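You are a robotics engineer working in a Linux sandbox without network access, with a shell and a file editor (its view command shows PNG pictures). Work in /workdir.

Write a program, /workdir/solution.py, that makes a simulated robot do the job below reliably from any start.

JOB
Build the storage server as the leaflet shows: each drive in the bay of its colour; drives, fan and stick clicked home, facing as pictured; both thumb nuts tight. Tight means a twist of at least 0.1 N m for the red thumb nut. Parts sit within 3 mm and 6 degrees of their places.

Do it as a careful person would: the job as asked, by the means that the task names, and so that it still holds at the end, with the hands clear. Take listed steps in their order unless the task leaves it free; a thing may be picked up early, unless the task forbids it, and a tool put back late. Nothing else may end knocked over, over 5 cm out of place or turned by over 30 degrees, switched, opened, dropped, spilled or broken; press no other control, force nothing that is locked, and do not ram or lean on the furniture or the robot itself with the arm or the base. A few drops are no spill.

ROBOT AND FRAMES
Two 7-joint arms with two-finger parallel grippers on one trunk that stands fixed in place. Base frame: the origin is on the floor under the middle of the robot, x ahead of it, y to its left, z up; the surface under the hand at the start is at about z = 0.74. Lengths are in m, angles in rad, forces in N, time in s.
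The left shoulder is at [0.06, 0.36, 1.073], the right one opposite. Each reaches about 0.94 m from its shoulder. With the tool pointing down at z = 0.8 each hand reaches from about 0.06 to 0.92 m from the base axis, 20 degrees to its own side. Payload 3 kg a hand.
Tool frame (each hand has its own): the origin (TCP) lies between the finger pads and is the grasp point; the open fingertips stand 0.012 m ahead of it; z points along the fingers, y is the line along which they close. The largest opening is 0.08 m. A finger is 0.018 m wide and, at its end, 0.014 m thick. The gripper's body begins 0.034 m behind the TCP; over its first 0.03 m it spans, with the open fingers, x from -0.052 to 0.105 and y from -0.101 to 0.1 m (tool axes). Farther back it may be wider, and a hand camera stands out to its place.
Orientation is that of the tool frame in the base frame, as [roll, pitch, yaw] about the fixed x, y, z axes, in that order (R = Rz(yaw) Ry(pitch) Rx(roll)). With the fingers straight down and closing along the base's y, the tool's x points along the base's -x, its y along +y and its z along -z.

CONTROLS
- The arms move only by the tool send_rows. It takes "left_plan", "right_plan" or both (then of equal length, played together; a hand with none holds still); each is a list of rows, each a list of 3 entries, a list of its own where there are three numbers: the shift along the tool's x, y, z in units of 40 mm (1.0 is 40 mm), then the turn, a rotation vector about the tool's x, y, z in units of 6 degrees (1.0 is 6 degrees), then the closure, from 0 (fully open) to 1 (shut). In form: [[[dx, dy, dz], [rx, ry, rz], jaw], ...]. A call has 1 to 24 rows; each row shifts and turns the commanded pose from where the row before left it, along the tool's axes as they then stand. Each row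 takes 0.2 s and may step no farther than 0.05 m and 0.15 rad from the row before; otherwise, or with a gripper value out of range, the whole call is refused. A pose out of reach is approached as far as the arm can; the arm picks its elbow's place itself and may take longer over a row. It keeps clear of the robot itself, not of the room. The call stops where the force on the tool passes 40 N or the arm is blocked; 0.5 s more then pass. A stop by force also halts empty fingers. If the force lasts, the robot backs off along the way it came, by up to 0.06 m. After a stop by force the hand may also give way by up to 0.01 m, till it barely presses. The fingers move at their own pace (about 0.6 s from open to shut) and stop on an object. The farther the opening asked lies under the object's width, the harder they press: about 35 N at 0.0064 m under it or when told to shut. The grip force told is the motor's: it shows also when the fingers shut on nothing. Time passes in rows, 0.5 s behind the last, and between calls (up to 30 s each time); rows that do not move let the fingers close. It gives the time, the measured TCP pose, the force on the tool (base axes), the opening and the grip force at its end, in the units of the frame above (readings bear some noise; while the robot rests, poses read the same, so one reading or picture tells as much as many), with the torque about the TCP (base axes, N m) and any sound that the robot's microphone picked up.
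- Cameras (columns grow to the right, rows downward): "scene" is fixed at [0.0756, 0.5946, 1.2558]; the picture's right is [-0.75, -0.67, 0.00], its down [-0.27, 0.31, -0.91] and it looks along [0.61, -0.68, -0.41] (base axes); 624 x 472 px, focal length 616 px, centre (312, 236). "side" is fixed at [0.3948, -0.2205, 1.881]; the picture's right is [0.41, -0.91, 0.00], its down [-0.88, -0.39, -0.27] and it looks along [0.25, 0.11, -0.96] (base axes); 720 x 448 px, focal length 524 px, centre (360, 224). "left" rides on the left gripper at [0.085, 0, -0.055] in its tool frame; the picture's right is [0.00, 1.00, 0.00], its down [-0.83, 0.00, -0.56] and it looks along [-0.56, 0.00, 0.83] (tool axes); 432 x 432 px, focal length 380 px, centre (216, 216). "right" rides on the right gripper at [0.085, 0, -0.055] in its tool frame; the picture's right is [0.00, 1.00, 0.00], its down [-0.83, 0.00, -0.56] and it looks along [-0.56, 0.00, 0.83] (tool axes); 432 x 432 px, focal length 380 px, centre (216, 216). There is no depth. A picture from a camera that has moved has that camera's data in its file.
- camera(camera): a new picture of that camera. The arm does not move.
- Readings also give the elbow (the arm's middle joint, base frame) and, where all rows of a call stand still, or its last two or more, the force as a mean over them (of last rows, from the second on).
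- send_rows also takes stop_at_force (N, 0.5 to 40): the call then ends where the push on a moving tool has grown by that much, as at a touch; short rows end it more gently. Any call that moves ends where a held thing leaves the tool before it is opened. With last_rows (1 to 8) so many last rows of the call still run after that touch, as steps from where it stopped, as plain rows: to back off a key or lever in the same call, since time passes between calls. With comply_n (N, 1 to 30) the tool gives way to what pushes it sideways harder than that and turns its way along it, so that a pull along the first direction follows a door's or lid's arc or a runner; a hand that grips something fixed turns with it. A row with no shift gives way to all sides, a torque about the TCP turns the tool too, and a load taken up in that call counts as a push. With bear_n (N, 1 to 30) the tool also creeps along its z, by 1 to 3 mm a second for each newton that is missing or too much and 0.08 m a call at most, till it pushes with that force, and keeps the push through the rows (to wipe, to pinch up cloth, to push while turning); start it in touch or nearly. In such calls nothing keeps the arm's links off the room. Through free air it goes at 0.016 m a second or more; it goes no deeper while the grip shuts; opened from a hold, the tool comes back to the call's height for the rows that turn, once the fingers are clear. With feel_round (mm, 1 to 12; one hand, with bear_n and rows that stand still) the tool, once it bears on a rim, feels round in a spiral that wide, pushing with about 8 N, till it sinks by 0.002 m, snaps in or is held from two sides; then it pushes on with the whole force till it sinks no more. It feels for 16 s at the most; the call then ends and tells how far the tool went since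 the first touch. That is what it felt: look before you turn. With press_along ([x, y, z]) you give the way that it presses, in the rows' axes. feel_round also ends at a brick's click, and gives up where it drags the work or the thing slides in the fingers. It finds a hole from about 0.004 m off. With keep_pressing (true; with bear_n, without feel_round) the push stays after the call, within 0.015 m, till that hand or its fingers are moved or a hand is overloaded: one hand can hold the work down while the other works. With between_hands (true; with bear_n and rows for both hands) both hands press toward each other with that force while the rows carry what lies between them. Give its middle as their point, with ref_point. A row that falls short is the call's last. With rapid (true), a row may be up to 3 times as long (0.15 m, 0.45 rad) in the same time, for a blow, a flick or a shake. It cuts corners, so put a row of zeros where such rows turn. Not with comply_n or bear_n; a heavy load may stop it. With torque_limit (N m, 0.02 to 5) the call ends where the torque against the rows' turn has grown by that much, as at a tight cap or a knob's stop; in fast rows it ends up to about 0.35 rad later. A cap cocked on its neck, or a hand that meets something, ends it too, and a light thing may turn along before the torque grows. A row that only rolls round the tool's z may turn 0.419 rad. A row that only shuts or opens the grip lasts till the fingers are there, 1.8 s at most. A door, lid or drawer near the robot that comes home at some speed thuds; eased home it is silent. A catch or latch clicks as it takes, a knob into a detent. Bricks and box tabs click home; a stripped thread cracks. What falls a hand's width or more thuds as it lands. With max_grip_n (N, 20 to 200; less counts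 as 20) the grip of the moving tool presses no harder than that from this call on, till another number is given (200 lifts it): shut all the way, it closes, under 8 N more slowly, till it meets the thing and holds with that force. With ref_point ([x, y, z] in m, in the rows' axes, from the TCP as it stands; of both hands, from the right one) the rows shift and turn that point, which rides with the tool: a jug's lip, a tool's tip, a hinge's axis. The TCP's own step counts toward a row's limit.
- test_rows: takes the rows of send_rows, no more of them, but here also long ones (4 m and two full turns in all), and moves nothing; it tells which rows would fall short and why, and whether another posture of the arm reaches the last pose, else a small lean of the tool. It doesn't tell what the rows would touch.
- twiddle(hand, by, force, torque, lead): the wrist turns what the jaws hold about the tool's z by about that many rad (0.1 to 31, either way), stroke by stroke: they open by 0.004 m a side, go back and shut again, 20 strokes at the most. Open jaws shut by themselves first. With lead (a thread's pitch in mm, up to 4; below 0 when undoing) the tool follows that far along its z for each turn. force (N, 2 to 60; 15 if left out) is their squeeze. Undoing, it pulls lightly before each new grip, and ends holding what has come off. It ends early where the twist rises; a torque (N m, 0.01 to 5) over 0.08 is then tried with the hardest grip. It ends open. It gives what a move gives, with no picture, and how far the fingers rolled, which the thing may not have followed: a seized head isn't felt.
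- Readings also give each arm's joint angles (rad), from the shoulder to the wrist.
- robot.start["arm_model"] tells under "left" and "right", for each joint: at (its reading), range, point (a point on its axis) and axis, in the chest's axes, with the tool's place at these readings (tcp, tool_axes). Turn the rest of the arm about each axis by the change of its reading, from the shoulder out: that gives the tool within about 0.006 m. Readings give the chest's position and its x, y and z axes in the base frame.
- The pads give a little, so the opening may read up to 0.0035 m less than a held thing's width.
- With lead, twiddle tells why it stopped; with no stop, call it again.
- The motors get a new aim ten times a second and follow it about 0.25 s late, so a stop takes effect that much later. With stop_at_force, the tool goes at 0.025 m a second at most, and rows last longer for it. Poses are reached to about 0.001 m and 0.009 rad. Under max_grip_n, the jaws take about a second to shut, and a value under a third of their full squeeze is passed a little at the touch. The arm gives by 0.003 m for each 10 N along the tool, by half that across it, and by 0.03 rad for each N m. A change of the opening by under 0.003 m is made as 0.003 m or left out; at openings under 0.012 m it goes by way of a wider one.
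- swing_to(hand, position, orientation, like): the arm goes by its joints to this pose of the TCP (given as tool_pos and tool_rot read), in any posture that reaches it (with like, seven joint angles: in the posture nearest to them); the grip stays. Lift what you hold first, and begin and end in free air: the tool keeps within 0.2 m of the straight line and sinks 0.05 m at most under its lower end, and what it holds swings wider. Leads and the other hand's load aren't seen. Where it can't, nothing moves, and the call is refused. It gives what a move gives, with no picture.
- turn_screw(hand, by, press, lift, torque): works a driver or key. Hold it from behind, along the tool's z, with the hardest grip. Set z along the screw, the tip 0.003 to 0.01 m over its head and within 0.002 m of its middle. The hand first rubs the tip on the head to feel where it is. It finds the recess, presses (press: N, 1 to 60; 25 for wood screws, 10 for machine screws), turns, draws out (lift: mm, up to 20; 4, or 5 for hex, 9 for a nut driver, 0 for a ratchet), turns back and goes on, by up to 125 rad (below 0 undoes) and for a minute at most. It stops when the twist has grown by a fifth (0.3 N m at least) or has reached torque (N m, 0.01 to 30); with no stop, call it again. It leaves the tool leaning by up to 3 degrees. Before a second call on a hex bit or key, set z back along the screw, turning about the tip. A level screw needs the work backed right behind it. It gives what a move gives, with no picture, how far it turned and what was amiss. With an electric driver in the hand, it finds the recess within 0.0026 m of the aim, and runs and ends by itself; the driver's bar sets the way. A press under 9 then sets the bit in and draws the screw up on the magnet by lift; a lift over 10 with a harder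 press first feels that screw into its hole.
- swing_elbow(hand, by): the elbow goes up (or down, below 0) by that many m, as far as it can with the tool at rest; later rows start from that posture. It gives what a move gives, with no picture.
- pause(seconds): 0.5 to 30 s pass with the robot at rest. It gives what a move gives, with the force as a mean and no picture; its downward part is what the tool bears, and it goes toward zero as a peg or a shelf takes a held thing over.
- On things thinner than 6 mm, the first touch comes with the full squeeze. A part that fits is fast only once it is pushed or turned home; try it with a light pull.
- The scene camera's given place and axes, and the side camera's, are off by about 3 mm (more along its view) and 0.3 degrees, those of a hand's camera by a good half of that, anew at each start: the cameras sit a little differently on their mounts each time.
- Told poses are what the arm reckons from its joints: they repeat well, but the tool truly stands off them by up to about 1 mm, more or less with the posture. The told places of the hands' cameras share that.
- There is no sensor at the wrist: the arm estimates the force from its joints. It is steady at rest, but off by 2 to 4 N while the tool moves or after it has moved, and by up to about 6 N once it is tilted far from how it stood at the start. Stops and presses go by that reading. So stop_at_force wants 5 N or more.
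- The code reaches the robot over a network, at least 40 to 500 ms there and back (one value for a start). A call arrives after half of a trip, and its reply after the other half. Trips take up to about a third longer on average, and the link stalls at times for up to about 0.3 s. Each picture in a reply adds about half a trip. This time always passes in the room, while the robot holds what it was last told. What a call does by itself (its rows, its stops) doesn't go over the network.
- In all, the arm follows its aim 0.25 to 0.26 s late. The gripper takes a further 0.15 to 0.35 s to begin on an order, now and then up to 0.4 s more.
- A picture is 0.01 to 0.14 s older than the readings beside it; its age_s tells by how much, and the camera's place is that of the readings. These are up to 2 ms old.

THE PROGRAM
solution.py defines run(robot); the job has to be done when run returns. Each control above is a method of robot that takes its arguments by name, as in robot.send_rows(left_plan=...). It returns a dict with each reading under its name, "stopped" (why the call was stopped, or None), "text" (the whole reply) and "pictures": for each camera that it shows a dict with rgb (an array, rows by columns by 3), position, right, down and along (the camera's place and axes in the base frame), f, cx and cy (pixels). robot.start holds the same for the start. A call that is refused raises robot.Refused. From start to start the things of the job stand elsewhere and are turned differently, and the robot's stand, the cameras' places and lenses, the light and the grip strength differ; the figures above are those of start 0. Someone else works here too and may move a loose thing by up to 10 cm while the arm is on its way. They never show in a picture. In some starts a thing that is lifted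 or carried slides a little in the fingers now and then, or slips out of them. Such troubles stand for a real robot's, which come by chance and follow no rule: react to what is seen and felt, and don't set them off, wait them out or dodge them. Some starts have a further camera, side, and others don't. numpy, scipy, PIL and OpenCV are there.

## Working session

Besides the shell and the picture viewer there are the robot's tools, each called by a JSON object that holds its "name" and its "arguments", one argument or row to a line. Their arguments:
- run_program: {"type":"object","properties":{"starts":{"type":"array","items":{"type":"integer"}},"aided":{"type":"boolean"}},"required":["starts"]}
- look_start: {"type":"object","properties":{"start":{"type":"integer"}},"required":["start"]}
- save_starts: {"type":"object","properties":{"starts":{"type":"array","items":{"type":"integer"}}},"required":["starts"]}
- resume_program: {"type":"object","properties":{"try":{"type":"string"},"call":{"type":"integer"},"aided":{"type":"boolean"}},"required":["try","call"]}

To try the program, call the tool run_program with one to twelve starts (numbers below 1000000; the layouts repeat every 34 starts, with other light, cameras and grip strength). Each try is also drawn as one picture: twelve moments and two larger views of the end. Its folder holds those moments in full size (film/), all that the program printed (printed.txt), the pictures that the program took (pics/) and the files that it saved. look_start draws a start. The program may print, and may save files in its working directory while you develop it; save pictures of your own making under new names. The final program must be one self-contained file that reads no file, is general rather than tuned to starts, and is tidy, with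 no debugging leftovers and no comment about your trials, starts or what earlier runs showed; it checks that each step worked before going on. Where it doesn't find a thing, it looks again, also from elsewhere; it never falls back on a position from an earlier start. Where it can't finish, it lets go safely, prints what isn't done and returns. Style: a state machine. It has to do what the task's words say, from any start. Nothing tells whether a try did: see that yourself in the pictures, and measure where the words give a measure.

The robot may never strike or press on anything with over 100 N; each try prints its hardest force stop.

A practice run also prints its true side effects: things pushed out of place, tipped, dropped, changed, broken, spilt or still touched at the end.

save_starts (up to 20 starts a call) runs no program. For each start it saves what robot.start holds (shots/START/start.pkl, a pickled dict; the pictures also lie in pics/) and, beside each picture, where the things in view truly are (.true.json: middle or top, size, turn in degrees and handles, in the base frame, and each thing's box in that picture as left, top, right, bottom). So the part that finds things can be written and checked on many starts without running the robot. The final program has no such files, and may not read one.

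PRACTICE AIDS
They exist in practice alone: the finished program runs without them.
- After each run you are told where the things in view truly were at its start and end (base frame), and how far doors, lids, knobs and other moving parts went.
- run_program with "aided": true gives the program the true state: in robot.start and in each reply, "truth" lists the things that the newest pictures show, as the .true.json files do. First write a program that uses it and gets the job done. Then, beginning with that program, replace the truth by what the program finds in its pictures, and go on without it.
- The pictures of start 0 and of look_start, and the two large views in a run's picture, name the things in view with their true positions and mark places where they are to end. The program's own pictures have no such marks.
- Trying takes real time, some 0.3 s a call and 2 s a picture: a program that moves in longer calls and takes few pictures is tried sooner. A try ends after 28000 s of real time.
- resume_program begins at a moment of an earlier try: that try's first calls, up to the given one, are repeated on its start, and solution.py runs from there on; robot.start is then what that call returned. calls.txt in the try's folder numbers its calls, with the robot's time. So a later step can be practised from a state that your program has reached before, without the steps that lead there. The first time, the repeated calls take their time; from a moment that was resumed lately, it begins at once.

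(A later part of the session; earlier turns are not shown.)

```bash
cd /workdir && cat src/d_shapes.py src/e_world.py
```

```text
# ---------------------------------------------------------------- the things

def finger_shape(opening):
    """The edges of both fingers that the hand's own camera sees."""
    lines = [((9, 1.5, 9.2), (9, 14, 9.2)), ((9, 9.3, -6.1), (9, 9.3, 9.2)), ((9, 14.35, -6.1), (9, 14.35, 9.2)),
             ((9, 0, -6.1), (9, 9, -6.1)), ((9, 8.2, -6.1), (-8.4, 8.2, -6.1)), ((-8.4, 0, -6.1), (-8.4, 8, -6.1)),
             ((9, -0.1, -6.1), (9, -0.1, 0.5)), ((9, -0.1, -6.1), (2.5, -0.1, -6.1)),
             ((-8.4, -0.1, -6.1), (-2.5, -0.1, -6.1)), ((9, 16.2, -7), (10, 22.6, -18))]
    shape = Shape()
    for ends, sign in itertools.product(lines, (-1, 1)):
        shape.line(*(np.add(ends, [0, opening / 2 / MM, 0]) * [1, sign, 1]), (0.7, 0, -0.7), "any")
    return shape


DECK = 28
BAYS = {"blue": 48, "green": 16, "yellow": -16, "red": -48}
GROOVE_Y, FAN_X, FILTER_X, POST_X, PORT = 53, 87, -85, 117, (85, -79)
POST_TOP, STUD_TOP, LID_THICKNESS = 132.5, 144, 3
CHASSIS_BASE = Boxes.spanning([(-129, 129), (-93, 65), (0, DECK)])
SERVER = Boxes.spanning([[(-129, 129), (-58, 58), (0, 150)], [(-45, 45), (-8, 8), (150, 161)]])


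def chassis_shape():
    shape = Shape("green")
    shape.box((-130, 130), (-94.2, 65.9), (0, DECK), "light", trim=9)
    for colour, x in BAYS.items():
        shape.pocket(x, 0, (11.1, 38.6), (DECK, 62), 3.3, colour, colour)
    for sign in (-1, 1):
        shape.pocket(0, sign * GROOVE_Y, (103.4, 4.8), (DECK, 44), 2.2, "dark", "dark")
        shape.cylinder(sign * POST_X, 0, (DECK, POST_TOP), 5.4, "light")
        shape.cylinder(sign * POST_X, 0, (POST_TOP, STUD_TOP), 2.4, "light")
    shape.pocket(FAN_X, 0, (15.9, 43.5), (DECK, 44), 3, "dark", "any")
    shape.pocket(FILTER_X, 0, (6.3, 43.5), (DECK, 46), 2.6, "dark", "dark")
    shape.pocket(*PORT, (9.4, 5.65), (DECK, 37), 3.1, "any", "any")
    return shape


def drive_shape(colour):
    shape = Shape(colour, 0.7 * DEG)
    shape.box((-7.5, 7.5), (-35, 35), (0, 100), "light")
    shape.box((-7.7, 7.7), (-35.2, -5.3), (86, 100.2), colour)
    return shape


def fan_shape():
    shape = Shape("dark", 3 * DEG)
    shape.box((-12.5, 12.5), (-40, 40), (0, 80), "dark")
    shape.spots = shape.spots[shape.spots[:, 3] < 0.5]
    shape.add_spots(np.array([(12.5, y * a, 40 + z * b) for y, z in ((38, 29), (29, 38), (31, 31))
                              for a, b in itertools.product((-1, 1), repeat=2)]), (1, 0, 0), "dark")
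    shape.disc((12.8, 0, 40), 13.9, "light", axis=0)
    shape.disc((-12.8, 0, 40), 13.9, "dark", axis=0, sign=-1)
    for x, y, z in itertools.product((-1, 1), repeat=3):
        shape.disc((12.8 * x, 35.6 * y, 40 + 35.6 * z), 3, "any", axis=0, sign=x)
    return shape


def blade_match(pose, views, others):
    """How well the fan's seven blades stand as they should in this pose. They alone tell which edge is its top."""
    radius, angle = (grid.ravel() for grid in np.meshgrid(np.arange(18, 36) * MM, np.arange(84) * 2 * np.pi / 84))
    points = place(pose, np.c_[np.full(len(angle), 6 * MM), radius * np.cos(angle), 0.04 + radius * np.sin(angle)])
    facing = [view for view in views if unit(view.eye - points[0]) @ pose[:3, 0] > 0.7 and view.shows(points[::5], pose[:3, 0], others).all()]
    return sum(np.mean(np.log(sample(view.root, view.project(points)[0]).mean(1)) * np.cos(7 * angle - 40 * DEG)) for view in facing)


def filter_shape():
    shape = Shape("orange", 1 * DEG)
    shape.box((-3, 3), (-40, 40), (0, 96), "orange")
    shape.spots = shape.spots[np.abs(shape.spots[:, 3]) < 0.5]
    for sign in (-1, 1):
        shape.face([(-3, 3), (-33.7, 33.7), (7, 79)], 0, sign, "dark")
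        shape.add_spots(np.array([(3 * sign, y, 88) for y in (-30, -10, 10, 30)]), (sign, 0, 0), "orange")
    return shape


def panel_shape():
    shape = Shape(lean=1.2 * DEG)
    shape.box((-100, 100), (-1.5, 1.5), (0, 102), "any", clear=True)
    return shape


def lid_shape():
    shape = Shape("grey")
    shape.box((-129, 129), (-58, 58), (0, LID_THICKNESS), "grey")
    shape.box((-45, 45), (-8, 8), (16, 28), "light", bevel=1.7)
    for sign in (-1, 1):
        shape.box(sorted((33 * sign, 45 * sign)), (-8, 8), (LID_THICKNESS, 16), "light")
        shape.disc((POST_X * sign, 0, LID_THICKNESS), 2.8, "any")
        for y in (24, 32, 40, 48):
            shape.face([(-80, 80), (sign * y - 1.5, sign * y + 1.5), (0, LID_THICKNESS + 0.1)], 2, 1, "any")
    return shape


def nut_shape():
    shape = Shape("red")
    shape.cylinder(0, 0, (0, 13.2), 8.58, "red")
    shape.disc((0, 0, 15), 7.15, "red")
    return shape


def stick_shape():
    shape = Shape("purple", 1.5 * DEG)
    shape.box((-9, 9), (-4.5, 4.5), (12, 42), "purple", bevel=1.7)
    shape.box((-6, 6), (-2.25, 2.25), (0, 12), "any")
    return shape


PANEL_SLOTS = (-24.4, 24.4)


def rack_shape():
    shape = Shape()
    shape.box((-100, 95), (-50, 171), (0, 4), "light")
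    for x in (-70.5, -23.5, 23.5, 70.5):
        shape.pocket(x, 0, (11.1, 38.6), (4, 24), 2.8, "any", "any")
    shape.pocket(-10.5, 115, (6.5, 43.5), (4, 22), 2.8, "any", "any")
    shape.pocket(54.5, 115, (15.9, 43.5), (4, 16), 2.8, "any", "any")
    shape.pocket(-70.5, 100, (9.4, 5.65), (4, 12), 2.8, "any", "any")
    return shape


def panel_rack_shape():
    shape = Shape()
    shape.box((-120.3, 120.3), (-50, 50), (0, 3), "light")
    for y in PANEL_SLOTS:
        shape.pocket(0, y, (103.8, 4.9), (3, 20), 3.2, "any", "any")
    return shape


def leaflet_shape():
    """The leaning face, with its bottom edge along x, and the room behind it."""
    shape = Shape()
    depth, height = 170, 265
    normal = unit(np.array([0, -height, depth]))
    shape.quad([(-210, 0, 3), (210, 0, 3), (210, depth, height), (-210, depth, height)], normal, "beige")
    shape.add_spots(np.linspace((-200, 8, 17), (200, 8, 17), 20), UP, "beige")
    lean = turn(x=-np.arctan2(depth, height))
    shape.solid = shape.opaque = Boxes.spanning([(-210, 210), (0.5, 120), (-60, np.hypot(depth, height))]).at(lean)
    return shape


BENCH_HALF_WIDTH, BENCH_DEPTH = 520, 600


def bench_shape():
    """The top, with its near edge along x."""
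    shape = Shape()
    shape.face([(-BENCH_HALF_WIDTH, BENCH_HALF_WIDTH), (0, BENCH_DEPTH), (0, 0)], 2, 1, "light")
    shape.edges = shape.edges[shape.edges[:, 1] < 0.4]
    shape.solid = Boxes.spanning([(-BENCH_HALF_WIDTH, BENCH_HALF_WIDTH), (0, BENCH_DEPTH), (-60, 0)])
    return shape


BEYOND_BENCH = Boxes.spanning([[(-1500, 1500), (-900, 3), (-1, 1)], [(BENCH_HALF_WIDTH - 3, 1500), (-900, 900), (-1, 1)],
                               [(-1500, 3 - BENCH_HALF_WIDTH), (-900, 900), (-1, 1)]])


# ---------------------------------------------------------------- how the things lie and are held

def loose(width):
    """The least opening that frees a thing of this width."""
    return min(max(width + 4 * MM, 13 * MM), FULL_OPENING)


class Grip:
    """The tool's pose in a thing's frame, with the width between the jaws.

    To reach farther the hand may come rolled; the thing then swings into line as it is lifted."""

    def __init__(self, pose, width, cost=0.0, roll=0.0):
        self.pose, self.width, self.cost, self.roll = pose, width, cost, roll
        self.approach = pose @ turn(x=roll)
        self.snug = width > FULL_OPENING - MM
        self.release = loose(width + 0.03 * abs(roll)) if width else 0.0


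def pinches(points, closing, approach, width, tilts, cost=0.0, rolls=(0,)):
    """Grips at points in mm. They close along one direction and come along another, tilted about the first."""
    grips = []
    for point, tilt, roll, sign in itertools.product(points, tilts, rolls, (1, -1)):
        y = sign * np.array(closing, float)
        z = place(turn(*np.multiply(closing, tilt * DEG)), approach)
        grips.append(Grip(frame(np.multiply(point, MM), np.transpose([np.cross(y, z), y, z])), width * MM, cost + abs(tilt) / 40, roll * DEG))
    return grips


def lying(shape, up):
    """The pose at the base's axis in which the thing rests on the bench with this direction of its own upward."""
    side = np.cross(up, UP)
    tipped = turn(*(side * np.pi / 2 if side.any() else [np.pi * (up[2] < 0), 0, 0]))
    corners = shape.solid.at(tipped).corners().reshape(-1, 3)
    middle = (corners.min(0) + corners.max(0)) / 2
    return shift(-middle[0], -middle[1], BENCH_Z - corners[:, 2].min()) @ tipped


X, Y = np.eye(3)[:2]
PLATE = 4 * MM
FACING = -90 * DEG
HALF_TURN = [np.eye(4), turn(z=np.pi)]
ANY_TURN = [turn(z=k * 15 * DEG) for k in range(24)]
FAN_TURNS = [shift(z=0.04) @ turn(x=k * np.pi / 2) @ shift(z=-0.04) for k in range(4)]
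TILTS = (0, 15, -15, 30, -30, 45, -45)


class Thing:
    """A thing on the bench. Its pose is kept relative to its carrier: a hand, the chassis or nothing."""

    def __init__(self, name, shape, rests=(), yaws=(), alike=(np.eye(4),), grips=(), turns=(np.eye(4),), presses=(), sure=0.6):
        self.name, self.shape, self.yaws, self.alike, self.sure = name, shape, yaws, alike, sure
        self.rests = [lying(shape, up) for up in rests]
        self.upright = lying(shape, UP)
        self.grips = [Grip(spin @ grip.pose, grip.width, grip.cost, grip.roll) for grip in grips if self.takes(grip) for spin in turns]
        self.presses = presses
        self.carrier, self.local, self.gripped, self.lost = None, turn(z=FACING), None, True

    def takes(self, grip):
        """Whether the hand is clear of the thing itself in this grip."""
        solid = self.shape.solid.at(inverse(grip.approach))
        return PALM.gap(solid) > 3 * MM and finger_boxes(max(grip.release, grip.width + 4 * MM)).gap(solid) > MM

    @property
    def pose(self):
        return self.local if self.carrier is None else self.carrier.pose @ self.local

    @property
    def solid(self):
        return self.shape.solid.at(self.pose)

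    def put(self, pose, carrier=None):
        self.carrier, self.lost = carrier, False
        self.local = pose if carrier is None else inverse(carrier.pose) @ pose


def make_fixtures():
    quarters = FACING + np.arange(4) * np.pi / 2
    return [Thing("bench", bench_shape(), yaws=FACING + np.arange(-6, 6.1, 0.5) * DEG),
            Thing("leaflet", leaflet_shape(), yaws=FACING + np.arange(-25, 26) * DEG, sure=0.5),
            Thing("rack", rack_shape(), yaws=quarters, sure=0.55),
            Thing("panel rack", panel_rack_shape(), yaws=quarters[:2], alike=HALF_TURN)]


def make_chassis():
    bays = [grip for x in BAYS.values() for z, tilts in ((58, [0]), (60, TILTS[1:3]), (61, TILTS[3:5]))
            for grip in pinches([(x, 0, z)], Y, -UP, 77.2, tilts, abs(x) / 60)]
    chassis = Thing("chassis", chassis_shape(), [UP], grips=bays, sure=0.55)
    chassis.grips += pinches([(FAN_X + 14.4, y, 45) for y in (-28, 28)], X, -UP, 3, TILTS[1:5])
    return chassis


def make_drive(colour):
    flat = [grip for side in (1, -1) for x, tilts in ((6.5, [0]), (8.5, TILTS[1:3]), (9.5, TILTS[3:5]))
            for grip in pinches([(side * x, 0, 32)], Y, -side * X, 70, tilts)]
    return Thing(f"{colour} drive", drive_shape(colour), [UP, X, -X, Y, -Y],
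                 grips=pinches([(0, 0, 86)], Y, -UP, 70, TILTS) + flat,
                 presses=pinches([(0, 0, 112)], Y, -UP, 0, TILTS[:5]))


def make_fan():
    edges = [grip for side in (1, -1) for x, tilts in ((10.5, [0]), (12, TILTS[1:3]), (14, TILTS[3:5]))
             for z in (40, 31, 49)[:3 if any(tilts) else 1] for grip in pinches([(side * x, 0, z)], Y, -side * X, 80, tilts, abs(z - 40) / 20)]
    deep = pinches([(0, 0, 68)], X, -UP, 25, TILTS[:3]) + pinches([(0, 0, 74)], X, -UP, 25, [0], 0.5)
    shallow = [grip for y in (26, -26) for z, tilts in ((84, [0]), (86, TILTS[1:3])) for grip in pinches([(0, y, z)], X, -UP, 25, tilts, 0.3)]
    return Thing("fan", fan_shape(), [X, UP, -X], alike=FAN_TURNS, sure=0.65,
                 grips=edges + deep + shallow, turns=FAN_TURNS,
                 presses=pinches([(0, 0, 92)], Y, -UP, 0, [0]) + pinches([(0, 0, 95)], X, -UP, 0, TILTS[1:5]))


def make_filter():
    return Thing("dust filter", filter_shape(), [UP, X], alike=HALF_TURN,
                 grips=pinches([(0, 24, 90), (0, -24, 90)], X, -UP, 6, TILTS),
                 presses=pinches([(0, 0, 108)], X, -UP, 0, [0]) + pinches([(0, 0, 108)], Y, -UP, 0, [0]))


def make_panel():
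    return Thing("side panel", panel_shape(), [Y], alike=HALF_TURN, sure=0.3,
                 grips=pinches([(72, 0, 96), (-72, 0, 96)], Y, -UP, 3, TILTS[:5]),
                 presses=pinches([(0, 0, 114)], Y, -UP, 0, [0]))


def make_lid():
    tilts = (*TILTS[:5], 38, -38)
    return Thing("lid", lid_shape(), [UP], alike=HALF_TURN,
                 grips=pinches([(0, 0, 22)], Y, -UP, 16, tilts) + pinches([(22, 0, 22), (-22, 0, 22)], Y, -UP, 16, tilts, 1)
                 + pinches([(x, 0, 26) for x in (-22, 0, 22)], Y, -UP, 16, tilts, 3, rolls=(14, -14)))


def make_nut():
    grips = [grip for z, tilts in ((13.5, [0]), (15.7, TILTS[1:3]), (16.7, TILTS[3:5])) for grip in pinches([(0, 0, z)], Y, -UP, 17.6, tilts)]
    return Thing("thumb nut", nut_shape(), [UP, X], alike=ANY_TURN, grips=grips, turns=ANY_TURN[:12], sure=0.7)


def make_stick():
    return Thing("boot stick", stick_shape(), [UP, Y, X], alike=HALF_TURN, sure=0.3,
                 grips=pinches([(0, 0, 35)], X, -UP, 18, (0, 15, -15, 33, -33, 45, -45)),
                 presses=pinches([(0, 1, 57)], X, -UP, 0, [33]) + pinches([(0, -1, 57)], X, -UP, 0, [-33]))


# ---------------------------------------------------------------- what is known of the bench

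class World:
    """Both arms and all things, kept up to date from the hands' cameras."""

    def __init__(self, link):
        self.link = link
        self.arms = [Arm(link, side) for side in SIDES]
        self.bench, self.leaflet, self.rack, self.panel_rack = self.fixtures = make_fixtures()
        self.chassis, self.fan, self.filter, self.lid, self.stick = make_chassis(), make_fan(), make_filter(), make_lid(), make_stick()
        self.drives = [make_drive(colour) for colour in BAYS]
        self.panels, self.nuts = [make_panel(), make_panel()], [make_nut(), make_nut()]
        self.things = [self.bench, self.leaflet, self.chassis, self.lid, self.panel_rack, *self.drives, self.filter, self.stick,
                       self.rack, *self.panels, self.fan, *self.nuts]

    def other(self, arm):
        return self.arms[arm is self.arms[0]]

    def load(self, arm):
        return next((thing for thing in self.things if thing.carrier is arm), None)

    def known(self, without):
        return [thing for thing in self.things if not thing.lost and thing not in without]

    def solids(self, *without):
        return Boxes.joined(thing.solid for thing in self.known(without))

    def opaques(self, *without):
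        beyond = [] if self.bench.lost or self.bench in without else [BEYOND_BENCH.at(self.bench.pose)]
        return Boxes.joined(beyond + [thing.shape.opaque.at(thing.pose) for thing in self.known(without)])

    def picture(self, arm):
        picture = self.link.call("camera", camera=arm.side)["pictures"][arm.side]
        arm.exact = camera_pose(picture) @ inverse(CAMERA)
        if arm.camera_offset is None:
            fingers = View(picture, CAMERA, Boxes())
            found, _ = fit(finger_shape(arm.gap), np.eye(4), [fingers], Boxes(), CAMERA, [1.5 * MM, 1.5 * MM, 3 * MM] + [0.01 * DEG] * 3)
            arm.camera_offset = shift(*-found[:3, 3])
        blockers = Boxes.joined([finger_boxes(arm.gap).grown(MM).at(arm.pose), self.other(arm).body()])
        return View(picture, arm.pose @ arm.camera_offset @ CAMERA, blockers)

    def guesses(self, thing, views, others, depths):
        """Groups of poses at which to look for the thing, the likeliest first."""
        yield [] if thing.lost else [self.supported(thing, thing.pose)]
        if len(thing.yaws):
            yield outline_guesses(thing.shape, thing.yaws, views, depths)
        if thing in self.panels and not self.panel_rack.lost:
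            yield self.panel_slots()
        for rest in thing.rests if thing.shape.colour != "any" else ():
            yield [self.supported(thing, pose) for pose in colour_guesses(thing.shape, rest, views, others, depths)]

    def panel_slots(self):
        return [self.panel_rack.pose @ shift(0, y * MM, PLATE) for y in PANEL_SLOTS]

    def supported(self, thing, pose, views=()):
        """The pose, set on the bench or on a rack's plate if it is nearly there: along the line of sight, or else upright."""
        if thing is self.bench:
            return shift(z=BENCH_Z - pose[2, 3]) @ pose
        if thing is self.leaflet:
            return pose
        corners = thing.shape.solid.at(pose).corners().reshape(-1, 3)
        plates = Boxes.joined(rack.solid for rack in (self.rack, self.panel_rack) if not rack.lost and thing not in self.fixtures)
        over_plate = plates.distance(corners * [1, 1, 0] + [0, 0, BENCH_Z + PLATE / 2]) == 0
        over_plate |= self.rack.lost and thing in (*self.drives, self.filter, self.stick)
        rise = (BENCH_Z + PLATE * over_plate - corners[:, 2]).max()
        way = unit(views[0].eye - corners.mean(0)) if len(views) == 1 else UP
        return shift(*rise * way / max(way[2], 0.5)) @ pose if abs(rise) < 7 * MM else pose

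    def locate(self, thing, views):
        """Finds the thing in the pictures, where it was or anywhere else. Returns whether it did."""
        others = self.opaques(thing)
        depths = [view.open_depth(others) for view in views]
        taken = Boxes.joined(rival.solid for rival in self.known([thing, *self.fixtures])).grown(4 * MM)
        for rank, guesses in enumerate(self.guesses(thing, views, others, depths)):
            guesses = [pose for pose in guesses if taken.distance([thing.shape.middle(pose)[:3, 3]])[0] > 0]
            pose, mark = best_fit(thing.shape, guesses, views, others, depths, expected=rank == 0)
            if mark > thing.sure:
                if thing is not self.chassis:
                    pose = self.supported(thing, pose, views)
                if thing in self.panels and not self.panel_rack.lost:
                    self.refine(self.panel_rack, views)
                    pose = next((slot for slot in self.panel_slots() if apart(slot, pose)[0] < 0.025), pose)
                if thing in self.nuts and pose[2, 2] > 0.9:
                    pose = pose @ turn(z=heading(thing.pose) - heading(pose))
                likes = sorted((pose @ spin for spin in thing.alike), key=lambda like: apart(like, thing.pose)[1])
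                thing.put(max(likes, key=lambda like: blade_match(like, views, others)) if thing is self.fan else likes[0])
                return True
        thing.lost = True
        return False

    def refine(self, thing, views, distance=1.5 * MM):
        """Corrects a resting thing's pose by a little. Returns the share of its edges that were found."""
        shape = thing.shape
        pose, share = fit(shape, self.supported(thing, thing.pose), views, self.opaques(thing), shape.middle(thing.pose), shape.doubt(distance))
        thing.put(pose if thing is self.chassis else self.supported(thing, pose, views))
        return share

    def gauge(self, thing, views):
        """Measures how a thing sits in the hand, as it was gripped or slid. Returns the share of its edges that were found."""
        arm, others, gripped = thing.carrier, self.opaques(thing), thing.carrier.pose @ thing.gripped
        if all(others.hit(view.eye, thing.pose[None, :3, 3] - view.eye)[0] < 1 for view in views):
            return 0.0
        plays = ((1.2 * MM, 0.1 * MM, 0.4 * DEG + min(thing.shape.lean, DEG)), (6 * MM, 6 * MM, 8 * DEG))
        if thing in self.panels:
            plays = ((1e-5, 1e-5, 1e-5),) * 2
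        firm, slid = (fit(thing.shape, gripped, views, others, arm.pose, [x, 0.3 * MM, z, 0.3 * DEG, swivel, 0.4 * DEG]) for x, z, swivel in plays)
        pose, share = slid if slid[1] > firm[1] + 0.1 else firm
        thing.put(pose, arm)
        if share > firm[1]:
            thing.gripped = thing.local
        return share
```

```bash
cd /workdir && cat src/f_plan.py
```

```text
# ---------------------------------------------------------------- planning

SAFE_Z = BENCH_Z + 0.175
Hold = namedtuple("Hold", "cost arm grip")
Carry = namedtuple("Carry", "cost first second meeting goal final", defaults=[False])


def raised(pose, by):
    return shift(z=by) @ pose


def lowest(boxes):
    return boxes.corners()[..., 2].min()


def above(pose, boxes, height=SAFE_Z):
    """The pose, lifted until the boxes that ride with it are above this height."""
    return raised(pose, max(height - lowest(boxes.at(pose)), 0))


def cheapest(choices):
    return sorted(choices, key=lambda choice: choice.cost)


class Planner:
    """Chooses hands, grips, places and paths that are in reach and touch nothing."""

    def __init__(self, world):
        self.world = world
        self.meetings = {}

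    def riding(self, arm):
        """Boxes round the hand and its load, in the tool frame."""
        load = self.world.load(arm)
        return Boxes.joined([arm.hand(), *([load.shape.solid.at(load.local)] if load else [])])

    def room(self, arm, poses):
        """The least gap that the arm leaves on its way through these poses; below 0 if it can't go there."""
        joints, strain = arm.chain.solve(poses)
        if not np.isfinite(strain).all():
            return -1.0
        world, riding = self.world, self.riding(arm)
        obstacles = Boxes.joined([world.solids(world.load(arm)), world.other(arm).body()])
        return min(Boxes.joined([riding.at(pose), links]).gap(obstacles) for pose, links in zip(poses, arm.chain.links(joints)))

    def route(self, arm, goal):
        """Poses that lead to the goal over the tops of the things."""
        riding, routes = self.riding(arm), []
        for height, pull in ((0, 0), (0.04, 0), (0.04, 0.08), (0.12, 0.08), (0.12, 0.2)):
            ends = [above(end, riding, SAFE_Z + height) for end in (arm.pose, goal)]
            ends = [shift(*pull * unit((arm.chain.points[0] - end[:3, 3]) * [1, 1, 0])) @ end for end in ends]
            corners = [arm.pose, *ends, goal]
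            poses = [pose for a, b in zip(corners, corners[1:]) if max(apart(a, b)) > 1e-4 for pose in arm.chain.between(a, b, 0.03)]
            routes.append((self.room(arm, poses or [goal]), poses))
            if routes[-1][0] > 15 * MM:
                break
        gap, poses = max(routes, key=lambda route: route[0])
        if gap < 3 * MM:
            raise Trouble(f"the {arm.side} hand has no free way")
        return poses

    def holds(self, thing, pose, holds, keep_out=Boxes(), gone=()):
        """Those holds that work on the thing at this pose, coming from above, with their costs added."""
        obstacles, usable = Boxes.joined([self.world.solids(thing, *gone), keep_out]), []
        for arm in self.world.arms:
            own = [hold for hold in holds if hold.arm is arm and (pose @ hold.grip.approach)[2, 2] < -0.6]
            if not own:
                continue
            tools = [pose @ hold.grip.approach for hold in own]
            over = SAFE_Z - lowest(thing.shape.solid.at(pose))
            joints, strains = arm.chain.solve(tools + [raised(tool, over) for tool in tools])
            wrists = arm.chain.wrist_gaps(joints[:len(own)], obstacles)
            for hold, tool, wrist, strain in zip(own, tools, wrists, strains.reshape(2, -1).max(0) + 4 * np.exp(-wrists / 0.012)):
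                if np.isfinite(strain) and wrist > 0:
                    hand = arm.hand(hold.grip.release).at(tool)
                    gap = Boxes.joined(hand.at(shift(z=z)) for z in (0, 0.02, 0.045, 0.07, 0.1, 0.13)).gap(obstacles)
                    if gap > 0.5 * MM:
                        usable.append(hold._replace(cost=hold.cost + strain + np.exp(-gap / (4 * MM)) + 3 * max(-tool[2, 0], 0)))
        return cheapest(usable)

    def every_hold(self, grips):
        return [Hold(grip.cost, arm, grip) for arm in self.world.arms for grip in grips]

    def grasps(self, thing):
        return self.holds(thing, thing.pose, self.every_hold(thing.grips))

    def meeting(self, thing, giver, taker):
        """A pose of the thing in the air at which one hand can take it from the other, if there is one."""
        a, b = giver.grip.pose, taker.grip.pose
        if a[:3, 2] @ b[:3, 2] > 0.7:
            return None
        taking = Boxes.joined(taker.arm.hand(taker.grip.width + 12 * MM).at(b @ shift(z=-back)) for back in (0, 0.03, 0.06))
        if taking.gap(giver.arm.hand(giver.grip.release).at(a)) < 4 * MM:
            return None
        down, across = unit(a[:3, 2] + b[:3, 2]), unit(a[:3, 2] - b[:3, 2]) * giver.arm.chain.sign
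        level = frame(rotation=[np.cross(down, across), across, -down]) @ shift(*-(a[:3, 3] + b[:3, 3]) / 2)
        poses = [shift(x, 0, SAFE_Z + 0.13) @ turn(z=yaw * DEG) @ turn(y=pitch * DEG) @ level
                 for x in (0.5, 0.6) for yaw in (0, 25, -25) for pitch in (0, -20, 20)]
        (joints_a, strain_a), (joints_b, strain_b) = (hold.arm.chain.solve([pose @ hold.grip.pose for pose in poses]) for hold in (giver, taker))
        strain = strain_a + strain_b + 4 * np.maximum(0.6 - np.minimum(joints_a, joints_b)[:, 5], 0)
        best = np.argmin(strain)
        if strain[best] < 1.5:
            if giver.arm.chain.links(joints_a[[best]])[0].gap(taker.arm.chain.links(joints_b[[best]])[0]) > 0.03:
                return poses[best]
        return None

    def ends(self, thing, goals, holds, fits=None):
        """Those holds that work at one of the goals, each with its goal."""
        holds = [hold for hold in holds if not hold.grip.snug and not hold.grip.roll and (fits is None or fits(hold.grip))]
        return [(hold, goal) for goal in goals for hold in self.holds(thing, goal, holds)]

    def handover(self, thing, givers, ends):
        """The cheapest carry from one of the givers to one of the ends by way of the other hand."""
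        pairs = [Carry(giver.cost + taker.cost + 1, giver, taker, None, goal)
                 for giver in givers for taker, goal in ends if giver.arm is not taker.arm]
        for carry in cheapest(pairs):
            key = carry.first.arm, carry.first.grip, carry.second.grip
            if key not in self.meetings:
                self.meetings[key] = self.meeting(thing, carry.first, carry.second)
            if self.meetings[key] is not None:
                return carry._replace(meeting=self.meetings[key])
        return None

    def direct(self, thing, starts, goals, fits=None):
        """The cheapest carry from one of these holds to one of the goals in the same grip."""
        aligned = {Grip(start.grip.pose, start.grip.width): start for start in starts}
        ends = self.ends(thing, goals, [start._replace(grip=grip) for grip, start in aligned.items()], fits)
        return next(iter(cheapest(Carry(hold.cost, aligned[hold.grip], None, None, goal) for hold, goal in ends)), None)

    def carry(self, thing, starts, goals, fits, keep_out):
        """The best way to a goal, or else to a free place on the bench from which the thing can go on. None if there is none."""
        every = self.every_hold(thing.grips)
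        if all(start.grip.snug for start in starts):
            return self.unwedging(thing, starts, every)
        starts = [start for start in starts if not start.grip.snug]
        ends = self.ends(thing, goals, every, fits)

        def finish(holds):
            return self.direct(thing, holds, goals, fits) or self.handover(thing, holds, ends)

        carry = goals and finish(starts)
        if carry:
            return carry._replace(final=True)
        tipped = [spin for spin in thing.alike if spin[2, 2] < 0.5]
        for passed, spins in ((False, [np.eye(4)]), (True, [np.eye(4)]), (False, tipped)):
            carries = []
            for spot in itertools.islice(self.free_spots(thing, keep_out), 24):
                for yaw, spin in itertools.product(FACING + np.arange(4) * np.pi / 2, spins):
                    pose = shift(*spot[:2]) @ turn(z=yaw) @ thing.upright @ spin
                    there = self.handover(thing, starts, self.ends(thing, [pose], every)) if passed else self.direct(thing, starts, [pose])
                    onward = there and self.holds(thing, pose, every, keep_out.grown(0.02))
                    onward = onward and (finish(onward) if goals else onward[0])
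                    if onward:
                        carries.append(there._replace(cost=there.cost + onward.cost))
                if len(carries) > 5:
                    break
            if carries:
                return cheapest(carries)[0]
        return None

    def unwedging(self, thing, starts, holds):
        """A snug grip can't let go by itself: the other hand takes the thing out of it with a deep grip, best from its top."""
        deep = [hold._replace(cost=hold.cost + hold.grip.pose[2, 2]) for hold in holds
                if not hold.grip.snug and thing.shape.solid.distance([hold.grip.pose[:3, 3]])[0] == 0]
        return self.handover(thing, starts, [(hold, None) for hold in deep])

    def haul(self, thing, workable):
        """A hold with the shut fingertips on the thing's top, and the shortest free shift to where it can be taken."""
        world, solid = self.world, thing.solid
        obstacles = world.solids(thing, world.bench)
        top = inverse(thing.pose) @ shift(*thing.shape.middle(thing.pose)[:2, 3], solid.corners()[..., 2].max())
        tips = [Grip(top @ turn(z=yaw * DEG) @ turn(y=tilt * DEG) @ DOWN @ shift(z=-FINGERTIP - 9 * MM * np.tan(tilt * DEG)), 0, tilt / 40)
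                for yaw in range(0, 360, 30) for tilt in (0, 12, 22, 32)]
        tips = self.holds(thing, thing.pose, self.every_hold(tips))
        for distance, angle in itertools.product(np.arange(0.04, 0.25, 0.04), np.arange(0, 360, 30) * DEG) if tips else ():
            way = distance * np.array([np.cos(angle), np.sin(angle), 0])
            goal = shift(*way) @ thing.pose
            swept = Boxes.joined(solid.at(shift(*way * part)) for part in np.linspace(0.2, 1, 9))
            if swept.gap(obstacles) > min(solid.gap(obstacles) - MM, 8 * MM) and world.bench.solid.distance(solid.at(shift(*way)).corners().reshape(-1, 3) * [1, 1, 0] + 0.72 * UP).max() == 0:
                holds = self.holds(thing, goal, self.holds(thing, shift(*way / 2) @ thing.pose, tips))
                if holds and workable(self.holds(thing, goal, self.every_hold(thing.grips))):
                    return holds[0], way
        raise Trouble(f"no way to take the {thing.name}")

    def stranded(self, server):
        """The loose nuts that no hand could well reach past the finished server."""
        world = self.world
        gone = [*world.drives, *world.panels, world.fan, world.filter, world.lid]
        return [nut for nut in world.nuts if nut.carrier is None
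                and not self.holds(nut, nut.pose, self.every_hold(nut.grips), server.grown(0.02), gone)]

    def free_spots(self, thing, keep_out):
        """Places on the bench with room round them, the near and roomy ones first."""
        world = self.world
        radius = np.linalg.norm(thing.shape.solid.at(thing.upright).corners()[..., :2], axis=2).max()
        width = BENCH_HALF_WIDTH * MM - radius - 0.03
        grid = itertools.product(np.arange(-width, width, 0.02), np.arange(radius + 0.03, 0.36, 0.02), [2 * MM])
        spots = place(world.bench.pose, list(grid))
        room = Boxes.joined([world.solids(thing, world.bench), keep_out.grown(0.02)]).distance(spots) - radius
        spots, room = spots[room > 0.015], room[room > 0.015]
        way = np.linalg.norm(spots - thing.pose[:3, 3], axis=1)
        spots = spots[np.argsort(way - 4 * np.minimum(room, 0.06) + 2 * np.maximum(spots[:, 0] - 0.72, 0))]
        while len(spots):
            yield spots[0]
            spots = spots[np.linalg.norm(spots - spots[0], axis=1) > 0.06]

    def stand(self):
        """Where the chassis is worked on: facing the robot, at the bench's near edge, midway between the racks."""
        world = self.world
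        ends = np.sort([[pick(place(inverse(world.bench.pose), rack.solid.corners())[..., 0]) for pick in (np.min, np.max)]
                        for rack in (world.rack, world.panel_rack)], axis=None)
        return world.bench.pose @ shift(ends[1:3].mean(), 0.105)

    def slide_paths(self):
        """Ways to slide the chassis to its stand, as poses."""
        start, stand = self.world.chassis.pose, self.stand()
        a, b = np.r_[start[:2, 3], heading(start)], np.r_[stand[:2, 3], 0]
        short = wrapped(heading(stand) - a[2])
        for angle in [short] + [short - np.sign(short) * 2 * np.pi] * int(abs(short) > 2.5):
            b[2] = a[2] + angle
            spots = [a[:2]] + [b[:2] + (x, y) for x in (0, 0.03, 0.06, 0.09) for y in (0, -0.015, 0.015)]
            for corners in [[a, b]] + [[a, np.r_[spot, a[2]], np.r_[spot, b[2]], b] for spot in spots]:
                steps = [step for p, q in zip(corners, corners[1:])
                         for step in np.linspace(p, q, int(np.linalg.norm((q - p) * [1, 1, 0.15]) / 0.008) + 2)[1:]]
                yield [start] + [shift(x, y, start[2, 3]) @ turn(z=yaw) for x, y, yaw in steps]

    def slide_path(self):
        """The way with the least in it: its poses, the loose things to move aside, and the room it sweeps."""
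        world, ways = self.world, []
        for poses in self.slide_paths():
            swept = Boxes.joined(CHASSIS_BASE.at(pose) for pose in poses)
            blockers, cost = [], 0.002 * len(poses)
            for thing in world.known([world.bench, world.chassis]):
                gap = swept.gap(thing.solid)
                crowded = thing in (world.fan, *world.nuts) and CHASSIS_BASE.at(poses[-1]).gap(thing.solid) < 0.025
                if thing.carrier is None and (crowded or gap < min(8 * MM, CHASSIS_BASE.at(poses[0]).gap(thing.solid) - 2 * MM)):
                    blockers.append(thing)
                    cost += 1 if thing in world.nuts else 3 if thing in (world.fan, world.lid) else 100
                cost += 0.2 * np.exp(-max(gap, 0) / 0.01)
            ways.append((cost, poses, blockers, swept))
        cost, *way = min(ways, key=lambda way: way[0])
        if cost > 100:
            raise Trouble("the chassis has no free way to its stand")
        return way

    def slide_hold(self, poses):
        """The hold that takes the chassis farthest along its way, and the poses that far."""
        chassis, tries = self.world.chassis, []
        obstacles = self.world.solids(chassis)
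        for hold in self.holds(chassis, poses[0], self.every_hold(chassis.grips)):
            chain, hand = hold.arm.chain, hold.arm.hand(FULL_OPENING)
            tools = [pose @ hold.grip.pose for pose in poses]
            strain = chain.solve(tools)[1]
            strain[1:][np.abs(np.diff([chain.split(tool)[5] for tool in tools])) > 1] = np.inf
            count = len(list(itertools.takewhile(lambda k: strain[k] < 1.6 and hand.at(tools[k]).gap(obstacles) > 4 * MM, range(len(tools)))))
            if count > 1:
                tries.append((-min(count, 8) if hold.grip.width < 0.01 else -count, hold.cost + strain[:count].max(), hold))
        if not tries:
            raise Trouble("the chassis is out of reach")
        count, _, hold = min(tries, key=lambda entry: (entry[2].grip.width < 0.01, *entry[:2]))
        return hold, poses[:-count]

    def entry(self, thing, goal):
        """How far over the goal the thing is still clear of everything."""
        obstacles = self.world.solids(thing)
        lifts = np.arange(0, 0.18, 2 * MM)
        return next((lift for lift in lifts if thing.shape.solid.at(raised(goal, lift)).gap(obstacles) > 4 * MM), lifts[-1])
```

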